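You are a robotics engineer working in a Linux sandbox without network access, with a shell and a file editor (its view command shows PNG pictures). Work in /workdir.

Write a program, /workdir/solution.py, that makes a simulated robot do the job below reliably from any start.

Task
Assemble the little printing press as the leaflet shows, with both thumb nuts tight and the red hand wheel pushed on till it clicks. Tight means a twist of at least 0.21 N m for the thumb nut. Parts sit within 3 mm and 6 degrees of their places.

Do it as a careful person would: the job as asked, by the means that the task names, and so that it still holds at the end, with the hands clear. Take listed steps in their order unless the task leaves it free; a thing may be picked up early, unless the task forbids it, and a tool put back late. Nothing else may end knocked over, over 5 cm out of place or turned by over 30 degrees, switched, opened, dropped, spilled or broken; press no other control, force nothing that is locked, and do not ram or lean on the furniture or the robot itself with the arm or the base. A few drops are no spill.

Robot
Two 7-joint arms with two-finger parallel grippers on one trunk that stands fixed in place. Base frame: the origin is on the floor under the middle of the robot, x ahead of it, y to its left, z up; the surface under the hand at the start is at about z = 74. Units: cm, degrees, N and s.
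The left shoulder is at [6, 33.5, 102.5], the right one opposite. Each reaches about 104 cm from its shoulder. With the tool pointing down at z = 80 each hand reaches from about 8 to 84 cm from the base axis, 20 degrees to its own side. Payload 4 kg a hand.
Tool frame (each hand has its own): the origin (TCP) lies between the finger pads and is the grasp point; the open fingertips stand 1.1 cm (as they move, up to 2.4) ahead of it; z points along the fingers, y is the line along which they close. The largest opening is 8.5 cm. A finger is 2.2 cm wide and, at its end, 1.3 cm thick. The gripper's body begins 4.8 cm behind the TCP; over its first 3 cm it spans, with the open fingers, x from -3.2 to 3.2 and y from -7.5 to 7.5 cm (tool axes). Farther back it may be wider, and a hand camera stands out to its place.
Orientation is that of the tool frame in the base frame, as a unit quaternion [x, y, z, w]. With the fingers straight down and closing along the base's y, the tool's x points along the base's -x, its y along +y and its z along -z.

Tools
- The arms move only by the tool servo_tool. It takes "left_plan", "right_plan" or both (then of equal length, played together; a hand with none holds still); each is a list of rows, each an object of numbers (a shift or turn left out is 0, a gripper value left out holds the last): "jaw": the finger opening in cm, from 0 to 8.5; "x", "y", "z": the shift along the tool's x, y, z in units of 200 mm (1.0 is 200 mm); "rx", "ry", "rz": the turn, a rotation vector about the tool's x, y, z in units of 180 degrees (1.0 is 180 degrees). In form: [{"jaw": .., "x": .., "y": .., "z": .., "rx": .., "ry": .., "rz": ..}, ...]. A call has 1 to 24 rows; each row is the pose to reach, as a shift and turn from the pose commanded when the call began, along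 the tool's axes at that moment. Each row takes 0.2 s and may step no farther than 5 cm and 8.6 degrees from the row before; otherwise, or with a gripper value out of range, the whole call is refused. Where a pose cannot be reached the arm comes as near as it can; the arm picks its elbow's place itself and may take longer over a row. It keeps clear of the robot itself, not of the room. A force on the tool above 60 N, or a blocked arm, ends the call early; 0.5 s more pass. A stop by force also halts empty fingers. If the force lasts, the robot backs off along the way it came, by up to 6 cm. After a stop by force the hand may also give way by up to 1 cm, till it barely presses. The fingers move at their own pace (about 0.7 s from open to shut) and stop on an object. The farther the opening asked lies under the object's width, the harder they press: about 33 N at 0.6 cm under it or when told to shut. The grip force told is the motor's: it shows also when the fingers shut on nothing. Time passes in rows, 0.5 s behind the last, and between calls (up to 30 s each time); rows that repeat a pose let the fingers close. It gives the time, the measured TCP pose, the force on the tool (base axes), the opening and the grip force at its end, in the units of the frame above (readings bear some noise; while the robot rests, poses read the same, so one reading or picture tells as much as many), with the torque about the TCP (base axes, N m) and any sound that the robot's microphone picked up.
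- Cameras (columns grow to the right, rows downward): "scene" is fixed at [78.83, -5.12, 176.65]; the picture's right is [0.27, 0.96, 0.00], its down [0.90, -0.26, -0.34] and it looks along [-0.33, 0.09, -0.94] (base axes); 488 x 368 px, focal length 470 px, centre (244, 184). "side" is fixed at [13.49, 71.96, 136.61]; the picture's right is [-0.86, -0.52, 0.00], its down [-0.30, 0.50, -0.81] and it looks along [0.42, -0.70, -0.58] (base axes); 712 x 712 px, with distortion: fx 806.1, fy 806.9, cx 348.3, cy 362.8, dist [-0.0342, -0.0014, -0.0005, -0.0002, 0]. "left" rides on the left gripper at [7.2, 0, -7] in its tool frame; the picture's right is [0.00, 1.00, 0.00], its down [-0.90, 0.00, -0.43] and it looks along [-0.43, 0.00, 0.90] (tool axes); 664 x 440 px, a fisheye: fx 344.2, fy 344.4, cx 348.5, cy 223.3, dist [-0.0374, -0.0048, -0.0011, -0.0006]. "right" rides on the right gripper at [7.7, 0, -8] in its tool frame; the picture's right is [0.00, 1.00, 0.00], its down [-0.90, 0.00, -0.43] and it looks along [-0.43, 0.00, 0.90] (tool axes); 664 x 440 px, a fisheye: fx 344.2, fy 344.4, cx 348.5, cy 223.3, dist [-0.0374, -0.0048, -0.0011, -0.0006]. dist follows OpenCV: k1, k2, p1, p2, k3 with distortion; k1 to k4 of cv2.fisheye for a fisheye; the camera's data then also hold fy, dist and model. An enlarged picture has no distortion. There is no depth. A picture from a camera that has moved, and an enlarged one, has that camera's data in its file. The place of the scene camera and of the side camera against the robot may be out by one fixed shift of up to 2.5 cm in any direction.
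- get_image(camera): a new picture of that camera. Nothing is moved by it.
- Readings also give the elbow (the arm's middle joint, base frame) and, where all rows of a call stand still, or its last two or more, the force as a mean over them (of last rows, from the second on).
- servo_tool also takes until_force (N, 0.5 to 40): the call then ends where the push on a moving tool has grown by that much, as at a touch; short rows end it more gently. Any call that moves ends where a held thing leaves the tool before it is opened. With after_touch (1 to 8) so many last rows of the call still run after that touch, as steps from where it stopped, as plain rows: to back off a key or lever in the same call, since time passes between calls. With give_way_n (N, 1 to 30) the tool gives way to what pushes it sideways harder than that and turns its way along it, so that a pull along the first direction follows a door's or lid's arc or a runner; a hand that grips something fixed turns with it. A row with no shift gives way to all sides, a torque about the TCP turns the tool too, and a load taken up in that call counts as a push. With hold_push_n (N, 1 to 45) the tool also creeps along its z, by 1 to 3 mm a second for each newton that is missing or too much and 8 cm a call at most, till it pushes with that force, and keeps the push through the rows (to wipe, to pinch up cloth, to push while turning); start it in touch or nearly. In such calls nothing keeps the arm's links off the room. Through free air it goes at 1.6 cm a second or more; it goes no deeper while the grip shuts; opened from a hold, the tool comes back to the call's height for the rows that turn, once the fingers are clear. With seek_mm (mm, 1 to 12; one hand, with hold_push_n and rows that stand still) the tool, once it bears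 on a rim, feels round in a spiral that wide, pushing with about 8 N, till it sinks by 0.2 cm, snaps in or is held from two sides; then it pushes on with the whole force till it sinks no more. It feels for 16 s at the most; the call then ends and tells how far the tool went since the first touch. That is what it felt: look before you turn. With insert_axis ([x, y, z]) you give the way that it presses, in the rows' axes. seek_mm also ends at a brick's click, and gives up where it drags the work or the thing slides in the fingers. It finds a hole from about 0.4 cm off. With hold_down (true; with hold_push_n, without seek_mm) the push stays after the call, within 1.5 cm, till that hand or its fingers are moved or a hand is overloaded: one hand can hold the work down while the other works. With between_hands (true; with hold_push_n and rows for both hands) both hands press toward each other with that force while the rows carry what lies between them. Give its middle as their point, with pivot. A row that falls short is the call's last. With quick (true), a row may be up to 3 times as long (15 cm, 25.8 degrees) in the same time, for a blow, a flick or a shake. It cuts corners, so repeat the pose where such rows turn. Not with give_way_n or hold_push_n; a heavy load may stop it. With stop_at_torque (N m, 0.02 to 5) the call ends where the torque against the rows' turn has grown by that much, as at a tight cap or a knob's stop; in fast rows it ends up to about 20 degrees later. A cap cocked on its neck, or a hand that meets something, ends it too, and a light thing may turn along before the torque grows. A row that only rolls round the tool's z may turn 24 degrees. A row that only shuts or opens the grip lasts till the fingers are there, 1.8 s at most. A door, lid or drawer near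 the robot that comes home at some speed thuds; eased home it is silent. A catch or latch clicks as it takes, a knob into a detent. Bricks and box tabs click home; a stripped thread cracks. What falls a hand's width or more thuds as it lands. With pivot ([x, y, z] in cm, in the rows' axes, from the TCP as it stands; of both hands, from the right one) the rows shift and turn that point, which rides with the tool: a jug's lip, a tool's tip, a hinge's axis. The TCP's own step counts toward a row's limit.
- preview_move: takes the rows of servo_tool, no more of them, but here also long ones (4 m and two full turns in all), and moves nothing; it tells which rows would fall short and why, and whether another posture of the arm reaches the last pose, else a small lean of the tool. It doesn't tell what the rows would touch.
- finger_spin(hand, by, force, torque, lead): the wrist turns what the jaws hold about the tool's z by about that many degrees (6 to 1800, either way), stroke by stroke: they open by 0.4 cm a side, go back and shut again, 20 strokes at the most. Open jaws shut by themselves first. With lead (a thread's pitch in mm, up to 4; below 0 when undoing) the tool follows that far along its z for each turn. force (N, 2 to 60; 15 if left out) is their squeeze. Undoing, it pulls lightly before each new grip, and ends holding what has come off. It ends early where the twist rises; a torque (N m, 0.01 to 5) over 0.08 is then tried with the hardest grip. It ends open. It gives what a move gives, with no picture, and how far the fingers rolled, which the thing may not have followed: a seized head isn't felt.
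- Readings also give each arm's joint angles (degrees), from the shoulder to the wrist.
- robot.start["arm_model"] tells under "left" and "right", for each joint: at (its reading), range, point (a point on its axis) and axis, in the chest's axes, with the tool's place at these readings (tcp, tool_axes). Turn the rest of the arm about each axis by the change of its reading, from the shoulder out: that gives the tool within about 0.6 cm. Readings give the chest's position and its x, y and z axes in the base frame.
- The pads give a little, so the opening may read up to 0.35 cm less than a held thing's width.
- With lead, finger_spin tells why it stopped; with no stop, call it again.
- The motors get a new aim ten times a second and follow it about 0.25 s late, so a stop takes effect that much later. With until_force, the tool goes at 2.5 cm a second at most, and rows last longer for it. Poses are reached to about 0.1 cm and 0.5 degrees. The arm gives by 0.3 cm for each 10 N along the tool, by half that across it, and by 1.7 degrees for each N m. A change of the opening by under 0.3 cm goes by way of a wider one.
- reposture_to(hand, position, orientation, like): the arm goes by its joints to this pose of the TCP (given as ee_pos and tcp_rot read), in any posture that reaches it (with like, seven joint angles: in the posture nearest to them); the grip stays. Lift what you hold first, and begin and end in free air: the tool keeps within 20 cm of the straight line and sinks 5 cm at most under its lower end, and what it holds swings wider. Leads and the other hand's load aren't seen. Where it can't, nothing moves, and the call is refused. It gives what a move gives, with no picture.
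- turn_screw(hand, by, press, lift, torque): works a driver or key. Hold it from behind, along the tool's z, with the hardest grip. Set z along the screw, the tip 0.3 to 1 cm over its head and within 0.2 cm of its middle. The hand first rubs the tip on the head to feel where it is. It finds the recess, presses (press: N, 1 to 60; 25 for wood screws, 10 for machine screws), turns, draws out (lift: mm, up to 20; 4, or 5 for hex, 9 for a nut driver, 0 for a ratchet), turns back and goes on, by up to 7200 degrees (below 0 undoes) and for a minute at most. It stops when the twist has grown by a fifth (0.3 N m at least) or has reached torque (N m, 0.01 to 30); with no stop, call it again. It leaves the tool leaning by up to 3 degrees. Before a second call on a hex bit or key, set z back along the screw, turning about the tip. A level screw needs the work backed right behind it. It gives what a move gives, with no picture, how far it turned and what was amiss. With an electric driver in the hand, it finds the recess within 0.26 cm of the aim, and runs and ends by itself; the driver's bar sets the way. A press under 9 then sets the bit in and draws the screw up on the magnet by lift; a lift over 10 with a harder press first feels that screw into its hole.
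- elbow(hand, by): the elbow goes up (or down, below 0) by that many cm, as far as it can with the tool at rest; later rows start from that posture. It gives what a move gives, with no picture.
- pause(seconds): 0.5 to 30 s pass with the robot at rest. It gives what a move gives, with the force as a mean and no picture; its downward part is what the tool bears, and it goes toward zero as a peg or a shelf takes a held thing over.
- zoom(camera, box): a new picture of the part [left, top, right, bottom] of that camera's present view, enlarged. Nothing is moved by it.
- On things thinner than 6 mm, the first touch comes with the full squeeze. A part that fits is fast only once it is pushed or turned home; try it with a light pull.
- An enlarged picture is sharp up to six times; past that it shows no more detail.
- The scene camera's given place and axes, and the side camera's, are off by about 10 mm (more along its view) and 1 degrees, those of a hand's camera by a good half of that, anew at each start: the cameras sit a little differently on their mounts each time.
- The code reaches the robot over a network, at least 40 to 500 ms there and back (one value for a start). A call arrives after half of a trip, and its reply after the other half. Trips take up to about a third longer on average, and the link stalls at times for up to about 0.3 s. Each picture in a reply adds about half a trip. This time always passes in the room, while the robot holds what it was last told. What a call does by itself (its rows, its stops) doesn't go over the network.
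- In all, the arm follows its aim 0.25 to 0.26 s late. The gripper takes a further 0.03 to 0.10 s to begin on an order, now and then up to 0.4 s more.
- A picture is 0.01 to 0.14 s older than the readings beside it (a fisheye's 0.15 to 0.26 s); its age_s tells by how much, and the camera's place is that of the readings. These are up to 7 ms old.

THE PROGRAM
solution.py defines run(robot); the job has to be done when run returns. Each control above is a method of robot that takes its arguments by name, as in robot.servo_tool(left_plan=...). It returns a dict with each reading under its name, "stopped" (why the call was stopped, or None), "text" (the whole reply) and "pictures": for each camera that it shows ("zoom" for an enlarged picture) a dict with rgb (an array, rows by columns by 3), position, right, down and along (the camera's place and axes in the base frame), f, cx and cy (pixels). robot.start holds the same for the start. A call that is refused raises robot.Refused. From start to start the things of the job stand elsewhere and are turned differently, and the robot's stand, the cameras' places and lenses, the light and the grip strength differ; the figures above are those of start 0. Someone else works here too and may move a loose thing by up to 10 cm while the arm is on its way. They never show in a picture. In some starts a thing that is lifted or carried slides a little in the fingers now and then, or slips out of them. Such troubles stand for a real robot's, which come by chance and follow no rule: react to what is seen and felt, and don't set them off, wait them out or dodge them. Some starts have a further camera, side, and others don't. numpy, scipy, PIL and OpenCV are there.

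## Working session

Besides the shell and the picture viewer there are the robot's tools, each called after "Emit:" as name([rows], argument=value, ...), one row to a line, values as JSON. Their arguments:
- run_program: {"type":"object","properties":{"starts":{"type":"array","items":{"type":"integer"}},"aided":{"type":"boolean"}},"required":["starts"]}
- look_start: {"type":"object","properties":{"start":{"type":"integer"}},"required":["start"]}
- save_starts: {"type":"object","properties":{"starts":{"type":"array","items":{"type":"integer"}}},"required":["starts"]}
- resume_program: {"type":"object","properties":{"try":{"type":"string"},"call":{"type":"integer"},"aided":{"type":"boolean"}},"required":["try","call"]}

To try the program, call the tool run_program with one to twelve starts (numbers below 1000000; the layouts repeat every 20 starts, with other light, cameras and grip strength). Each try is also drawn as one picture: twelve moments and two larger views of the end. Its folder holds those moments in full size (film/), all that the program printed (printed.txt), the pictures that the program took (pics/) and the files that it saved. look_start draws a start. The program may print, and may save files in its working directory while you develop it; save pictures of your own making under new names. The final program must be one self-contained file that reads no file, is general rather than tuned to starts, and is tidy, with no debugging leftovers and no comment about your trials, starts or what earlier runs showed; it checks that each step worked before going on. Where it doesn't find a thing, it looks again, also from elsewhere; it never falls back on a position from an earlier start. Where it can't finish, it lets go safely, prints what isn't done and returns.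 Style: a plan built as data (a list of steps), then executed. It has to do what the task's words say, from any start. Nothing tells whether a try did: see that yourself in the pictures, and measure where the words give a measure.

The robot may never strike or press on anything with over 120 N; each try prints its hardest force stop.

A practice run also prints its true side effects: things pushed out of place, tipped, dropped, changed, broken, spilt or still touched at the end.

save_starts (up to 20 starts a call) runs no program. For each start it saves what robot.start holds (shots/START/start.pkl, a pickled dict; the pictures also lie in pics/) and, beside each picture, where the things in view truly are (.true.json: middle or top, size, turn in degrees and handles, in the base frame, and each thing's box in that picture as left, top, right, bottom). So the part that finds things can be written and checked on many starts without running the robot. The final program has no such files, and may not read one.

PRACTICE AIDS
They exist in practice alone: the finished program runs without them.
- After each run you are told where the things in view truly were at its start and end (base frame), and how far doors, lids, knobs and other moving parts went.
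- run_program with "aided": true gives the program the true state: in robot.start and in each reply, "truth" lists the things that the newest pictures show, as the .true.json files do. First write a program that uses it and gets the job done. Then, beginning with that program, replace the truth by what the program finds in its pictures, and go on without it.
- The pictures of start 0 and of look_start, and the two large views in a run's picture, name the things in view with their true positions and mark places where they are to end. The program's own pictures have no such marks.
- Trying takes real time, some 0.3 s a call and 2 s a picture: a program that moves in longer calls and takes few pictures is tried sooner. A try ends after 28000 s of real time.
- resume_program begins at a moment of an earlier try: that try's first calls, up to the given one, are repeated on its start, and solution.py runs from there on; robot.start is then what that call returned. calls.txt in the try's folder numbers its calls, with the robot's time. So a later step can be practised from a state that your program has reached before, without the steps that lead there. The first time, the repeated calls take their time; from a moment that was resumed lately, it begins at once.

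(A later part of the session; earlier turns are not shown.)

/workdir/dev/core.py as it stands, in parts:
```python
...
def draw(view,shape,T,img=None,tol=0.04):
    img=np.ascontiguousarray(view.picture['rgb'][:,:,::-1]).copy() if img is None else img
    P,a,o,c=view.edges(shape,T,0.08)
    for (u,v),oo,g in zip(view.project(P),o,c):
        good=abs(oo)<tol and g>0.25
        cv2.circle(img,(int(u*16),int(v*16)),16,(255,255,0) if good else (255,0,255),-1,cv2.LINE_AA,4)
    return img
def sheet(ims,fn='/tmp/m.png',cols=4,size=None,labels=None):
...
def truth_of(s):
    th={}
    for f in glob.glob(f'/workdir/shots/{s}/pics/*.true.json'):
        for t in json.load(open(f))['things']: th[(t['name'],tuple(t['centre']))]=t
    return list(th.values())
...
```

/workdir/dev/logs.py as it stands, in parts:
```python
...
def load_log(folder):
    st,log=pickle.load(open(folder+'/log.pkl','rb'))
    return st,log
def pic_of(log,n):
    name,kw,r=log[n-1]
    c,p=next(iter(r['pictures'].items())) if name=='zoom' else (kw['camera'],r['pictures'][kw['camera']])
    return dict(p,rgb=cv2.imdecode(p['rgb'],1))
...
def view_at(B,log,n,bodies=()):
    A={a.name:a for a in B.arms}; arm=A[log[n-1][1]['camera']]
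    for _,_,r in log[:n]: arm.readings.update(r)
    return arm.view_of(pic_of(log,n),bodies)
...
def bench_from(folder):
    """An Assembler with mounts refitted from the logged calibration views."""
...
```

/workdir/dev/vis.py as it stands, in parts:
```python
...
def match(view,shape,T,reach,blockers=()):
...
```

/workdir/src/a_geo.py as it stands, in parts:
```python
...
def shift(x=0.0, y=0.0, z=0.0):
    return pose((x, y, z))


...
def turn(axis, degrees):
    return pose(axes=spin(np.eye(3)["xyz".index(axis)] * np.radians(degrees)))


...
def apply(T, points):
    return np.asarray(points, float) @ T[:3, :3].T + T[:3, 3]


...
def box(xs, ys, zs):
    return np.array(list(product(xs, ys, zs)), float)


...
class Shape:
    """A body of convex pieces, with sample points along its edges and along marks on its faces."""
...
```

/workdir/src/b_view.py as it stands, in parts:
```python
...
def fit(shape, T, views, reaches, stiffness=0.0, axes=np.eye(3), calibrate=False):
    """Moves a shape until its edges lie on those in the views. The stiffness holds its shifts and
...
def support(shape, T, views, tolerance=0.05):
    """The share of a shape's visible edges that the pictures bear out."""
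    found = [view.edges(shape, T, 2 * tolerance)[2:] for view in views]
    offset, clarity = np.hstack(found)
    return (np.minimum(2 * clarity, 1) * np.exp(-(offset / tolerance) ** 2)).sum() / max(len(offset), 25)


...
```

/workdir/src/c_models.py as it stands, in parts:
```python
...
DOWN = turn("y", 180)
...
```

View /tmp/m.png

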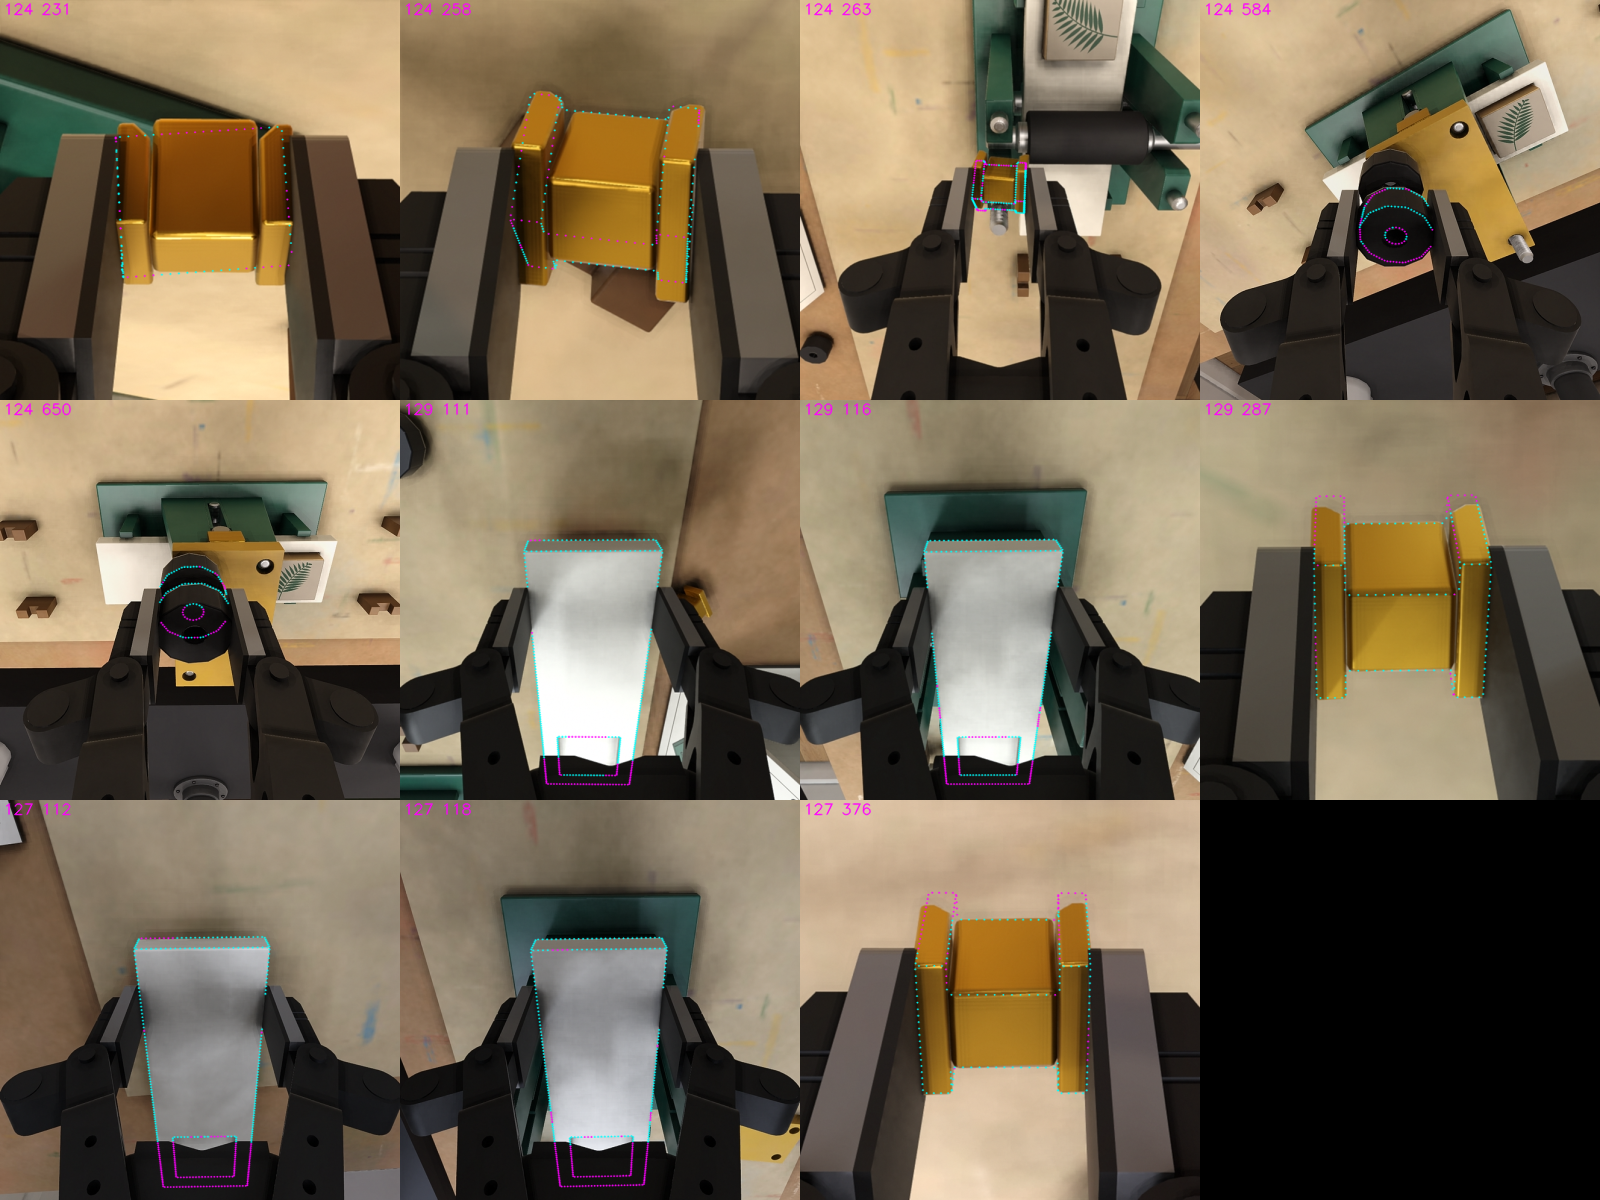

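```bash
cd /workdir; cat > /tmp/a.py <<'E'
exec(open('/workdir/dev/logs.py').read())
for s in range(20):
    print(s,[(t['size'],t['tilt']) for t in truth_of(s) if 'bearing' in t['name']][:2], [(t['name'][:5],t['tilt']) for t in truth_of(s) if t['tilt']>6])
ims=[]
for s,ns in ((120,(248,285,312,316,322,328)),(124,(231,258,294)),(127,(349,263)),(129,(260,))):
    st,log=load_log(f'runs/011_start{s}')
    for n in ns:
        if log[n-1][0]!='zoom': print('no',s,n); continue
        im=pic_of(log,n)['rgb'][:,:,::-1]; h=im.shape[0]; ims.append(im[h//6:-h//6,h//6:-h//6])
    if s==120:
        for i in (345,382):
            print([(t['name'],t['centre'],t['yaw'],t['tilt']) for t in log[i-1][2].get('truth',[]) if 'bear' in t['name']])
sheet(ims,'/tmp/m.png',4,440)
E
python /tmp/a.py
```

```text
0 [([2.0, 2.1, 1.6], 0), ([2.0, 2.1, 1.6], 0)] [('steel', 90), ('rubbe', 90), ('red h', 90)]
1 [([2.0, 2.1, 1.6], 0), ([2.0, 2.1, 1.6], 0)] [('steel', 90), ('rubbe', 90), ('red h', 90)]
2 [([2.0, 2.1, 1.6], 0), ([2.0, 2.1, 1.6], 0)] [('steel', 90), ('rubbe', 90), ('red h', 90)]
3 [([2.0, 2.1, 1.6], 0), ([2.0, 2.1, 1.6], 0)] [('steel', 90), ('rubbe', 90), ('red h', 90)]
4 [([2.0, 2.1, 1.6], 0), ([2.0, 2.1, 1.6], 0)] [('steel', 90), ('rubbe', 90), ('red h', 90)]
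5 [([2.0, 2.1, 1.6], 0), ([2.0, 2.1, 1.6], 0)] [('steel', 90), ('rubbe', 90), ('red h', 90)]
6 [([2.0, 2.1, 1.6], 0), ([2.0, 2.1, 1.6], 0)] [('steel', 90), ('rubbe', 90), ('red h', 90)]
7 [([2.0, 2.1, 1.6], 0), ([2.0, 2.1, 1.6], 0)] [('steel', 90), ('rubbe', 90), ('red h', 90)]
8 [([2.0, 2.1, 1.6], 0), ([2.0, 2.1, 1.6], 39)] [('steel', 90), ('rubbe', 90), ('brass', 39), ('thumb', 38), ('red h', 90)]
9 [([2.0, 2.1, 1.6], 34), ([2.0, 2.1, 1.6], 0)] [('steel', 90), ('rubbe', 90), ('brass', 34), ('red h', 90)]
10 [([2.0, 2.1, 1.6], 0), ([2.0, 2.1, 1.6], 0)] [('steel', 90), ('rubbe', 90), ('red h', 90)]
11 [([2.0, 2.1, 1.6], 0), ([2.0, 2.1, 1.6], 0)] [('steel', 90), ('rubbe', 90), ('red h', 90)]
12 [([2.0, 2.1, 1.6], 0), ([2.0, 2.1, 1.6], 0)] [('steel', 90), ('rubbe', 90), ('thumb', 40), ('red h', 90)]
13 [([2.0, 2.1, 1.6], 0), ([2.0, 2.1, 1.6], 0)] [('steel', 90), ('rubbe', 90), ('red h', 90)]
14 [([2.0, 2.1, 1.6], 0), ([2.0, 2.1, 1.6], 0)] [('steel', 90), ('rubbe', 90), ('thumb', 38), ('red h', 90)]
15 [([2.0, 2.1, 1.6], 0), ([2.0, 2.1, 1.6], 0)] [('steel', 90), ('rubbe', 90), ('red h', 90)]
16 [([2.0, 2.1, 1.6], 0), ([2.0, 2.1, 1.6], 0)] [('steel', 90), ('rubbe', 90), ('thumb', 26), ('red h', 90)]
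17 [([2.0, 2.1, 1.6], 0), ([2.0, 2.1, 1.6], 0)] [('steel', 90), ('rubbe', 90), ('red h', 90)]
18 [([2.0, 2.1, 1.6], 0), ([2.0, 2.1, 1.6], 0)] [('steel', 90), ('rubbe', 90), ('red h', 90)]
19 [([2.0, 2.1, 1.6], 0), ([2.0, 2.1, 1.6], 0)] [('steel', 90), ('rubbe', 90), ('red h', 90)]
no 120 312
[('brass bearing', [54.4, 0.0, 83.6], -90.0, 3), ('brass bearing', [46.0, 0.0, 83.6], -90.0, 0)]
[('brass bearing', [54.4, 0.0, 83.6], -90.0, 3), ('brass bearing', [46.0, 0.0, 83.6], -90.0, 0)]
```

View /tmp/m.png

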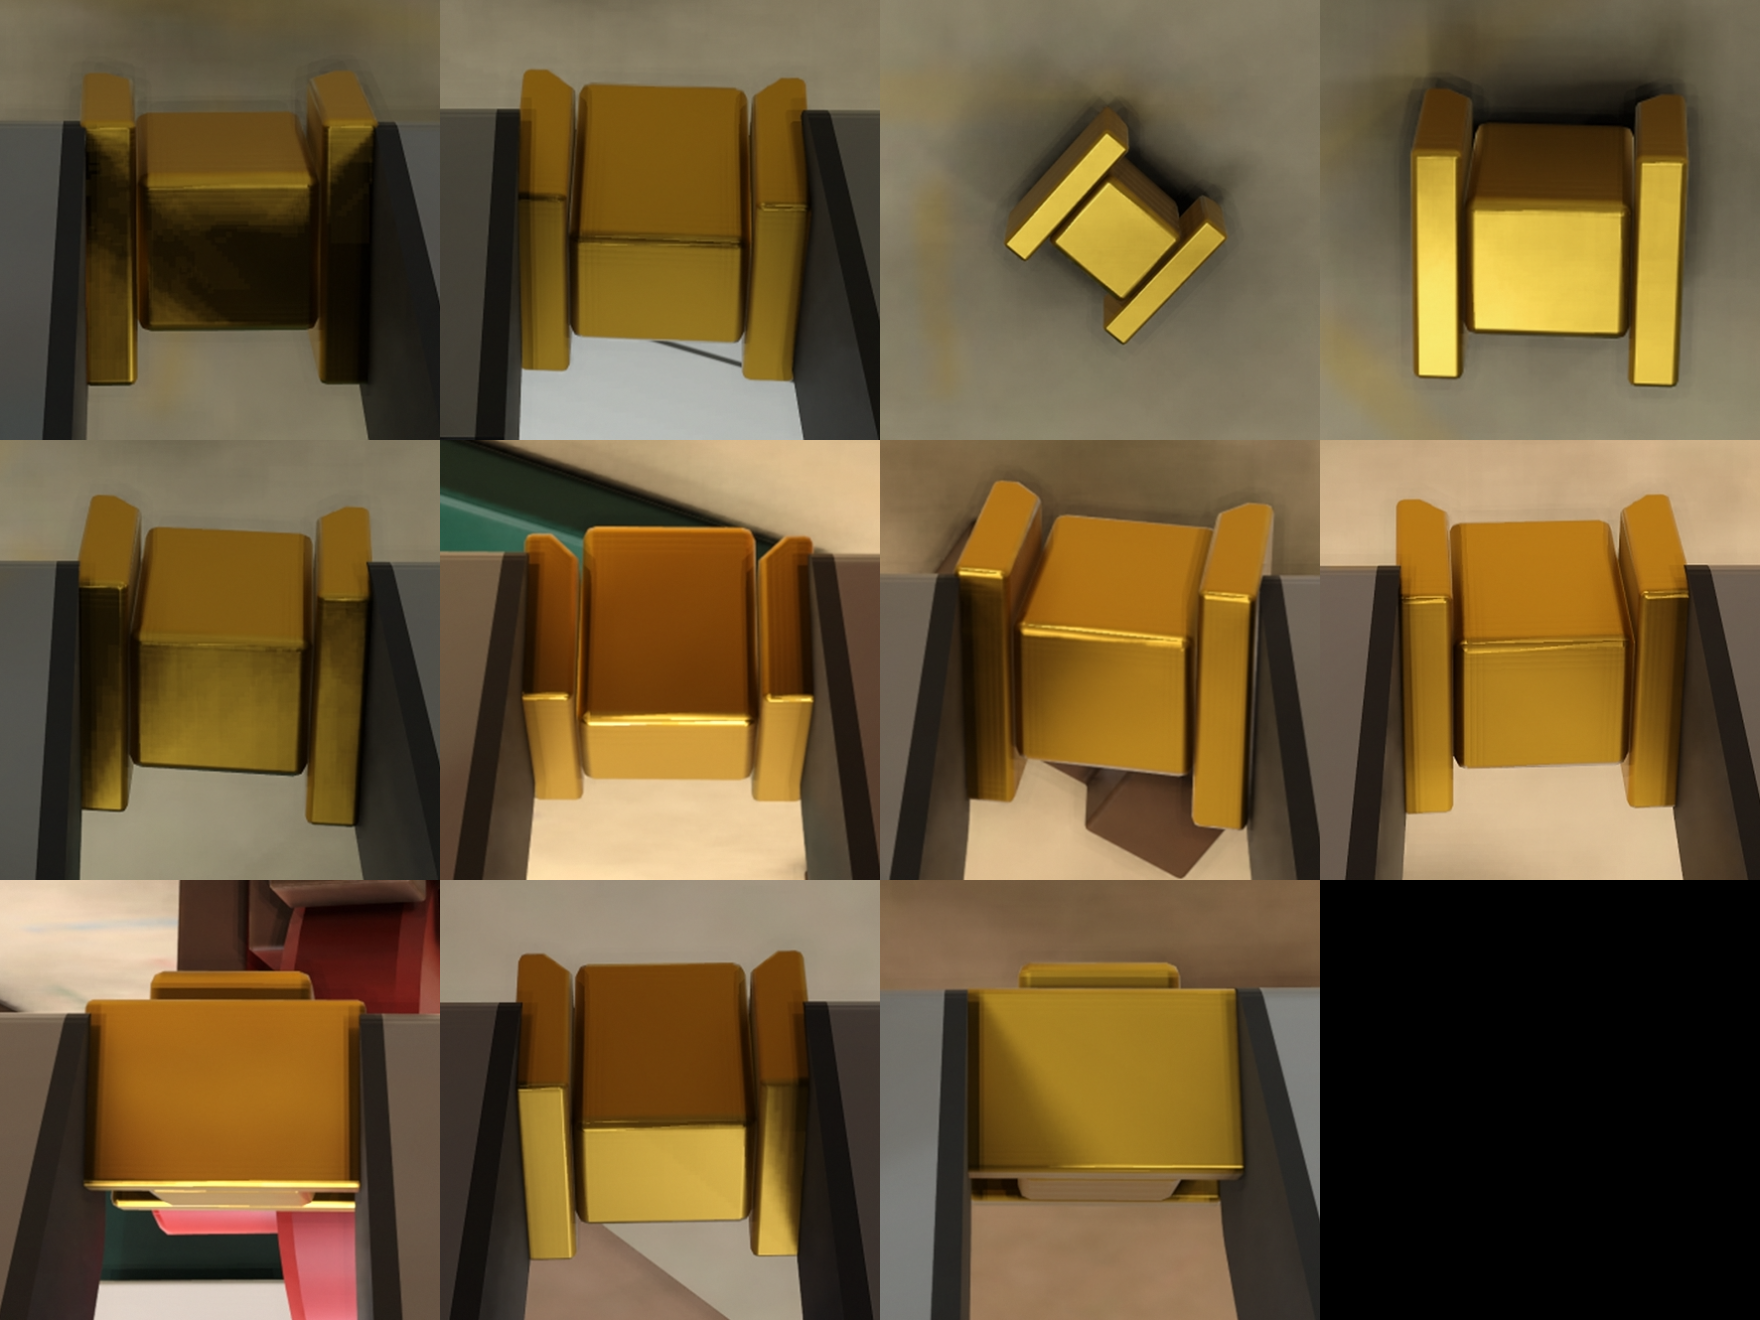

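```bash
cd /workdir; cat > dev/fitbear.py <<'E'
exec(open('/workdir/dev/logs.py').read())
def bearing(p):
    xo,xi,fy,fb,ch,cz,cx,cy,top,bot=p
    fl=[np.array([(i*x,y,z) for y in (-fy,fy) for x,z in ((xo,top),(xi,top),(xi,fb+cz),(xi+ch,fb),(xo,fb))]) for i in (-1,1)]
    return Shape(fl+[box((-cx,cx),(-cy,cy),(bot,top))],spacing=0.1)
p=np.array([1.04,0.68,0.99,-0.5,0.17,0.2,0.62,0.56,0.79,-0.79])
S=bearing(p); sets=[]
for s in (120,124,127,129):
    B,log,notes=bench_from(f'runs/011_start{s}'); part=None
    for l in notes:
        m=re.match(r'#(\d+) \S+ examined (.*?) \[.*?\] \[(.*?)\] (\S+) (\S+) (\S+)',l)
        if m:
            part=m[2]; first=True
            if part=='bearing' and float(m[6])>0.6 and float(m[5])<6:
                n=int(m[1]); ns=[k for k in range(n-12,n) if log[k-1][0]=='zoom'][-2:]
                vs=[view_at(B,log,k) for k in ns]
                T=shift(*np.array(m[3].split(),float))@turn('z',float(m[4]))
                sets.append([vs,fit(S,T,vs,(0.15,0.1,0.06,0.05)),0.0,T[:3,3]])
        m=re.match(r'#(\d+) \S+ in hand \[(.*?)\] moved',l)
        if m and part=='bearing' and first:
            first=False; v=view_at(B,log,int(m[1])); q=np.array(m[2].split(),float); best=None,-1
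            for lean in (0,15,-15,30,-30,45,-45):
              for yaw in (0,90):
                for cant in (0,8,-8):
                  T=fit(S,v.tool@shift(*q)@turn('y',lean)@turn('x',cant)@DOWN@turn('z',yaw),[v],(0.2,0.12,0.08,0.05),(1,1,1,1,1,1))
                  best=max(best,(T,support(S,T,[v])),key=lambda a:a[1])
            sets.append([[v],best[0],0.0,apply(v.tool,q)])
def score(p,keep=False):
    S=bearing(p); tot=0
    for e in sets:
        T=fit(S,e[1],e[0],(0.06,0.05)); tot+=support(S,T,e[0],0.03)
        if keep: e[1]=T
    return tot/len(sets)
best=score(p,True); print(len(sets),best)
for step in (0.04,0.02,0.01):
    for k in list(range(10))*2:
        for d in (step,-step):
            if k in (0,2,8,9) and step>0.011: continue
            q=p.copy(); q[k]+=d; sc=score(q)
            if sc>best+1e-3: p,best=q,score(q,True); break
    print(step,p.round(3),round(best,3),flush=True)
S=bearing(p)
for e in sets: print(len(e[0]),round(support(S,e[1],e[0]),2),(e[1][:3,3]-e[3]).round(2),e[1][2,3].round(2))
sheet([draw(e[0][0],S,e[1]) for e in sets][:16],'/tmp/m.png',4,440)
E
python dev/fitbear.py
```

```text
25 0.6969794052371147
0.04 [ 1.04  0.68  0.99 -0.5   0.21  0.16  0.7   0.56  0.79 -0.79] 0.72
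0.02 [ 1.04  0.66  0.99 -0.48  0.23  0.16  0.72  0.56  0.79 -0.79] 0.732
0.01 [ 1.03  0.66  0.98 -0.49  0.23  0.16  0.72  0.55  0.79 -0.79] 0.754
2 0.76 [-0.01  0.01 -0.08] 75.34
1 0.88 [-0.03 -0.01 -0.08] 78.32
2 0.75 [-0.02  0.01 -0.09] 75.47
1 0.88 [ 0.12  0.09 -0.13] 78.32
2 0.81 [-0.03 -0.03  0.01] 75.43
1 0.85 [-0.06  0.   -0.08] 78.37
2 0.81 [-0.01 -0.   -0.01] 75.39
1 0.84 [-0.   -0.    0.02] 78.44
2 0.76 [-0.01 -0.01 -0.01] 75.42
1 0.85 [-0.1   0.05  0.07] 78.36
2 0.8 [ 0.01 -0.03 -0.  ] 75.47
1 0.89 [ 0.07 -0.   -0.1 ] 78.41
2 0.82 [-0.   -0.    0.01] 75.44
1 0.85 [-0.14 -0.19 -0.19] 78.33
2 0.79 [0. 0. 0.] 75.43
2 0.84 [-0.    0.01 -0.02] 75.41
2 0.85 [-0.    0.   -0.05] 75.4
1 0.8 [-0.    0.15 -0.04] 78.3
2 0.84 [-0.01 -0.04 -0.03] 75.39
1 0.81 [ 0.02 -0.03 -0.04] 78.47
2 0.78 [-0.01 -0.01 -0.  ] 75.46
1 0.9 [-0.03  0.   -0.03] 78.41
1 0.82 [-0.05  0.    0.05] 77.92
2 0.8 [ 0.   -0.   -0.05] 75.38
1 0.81 [ 0.03 -0.03 -0.06] 78.3
```

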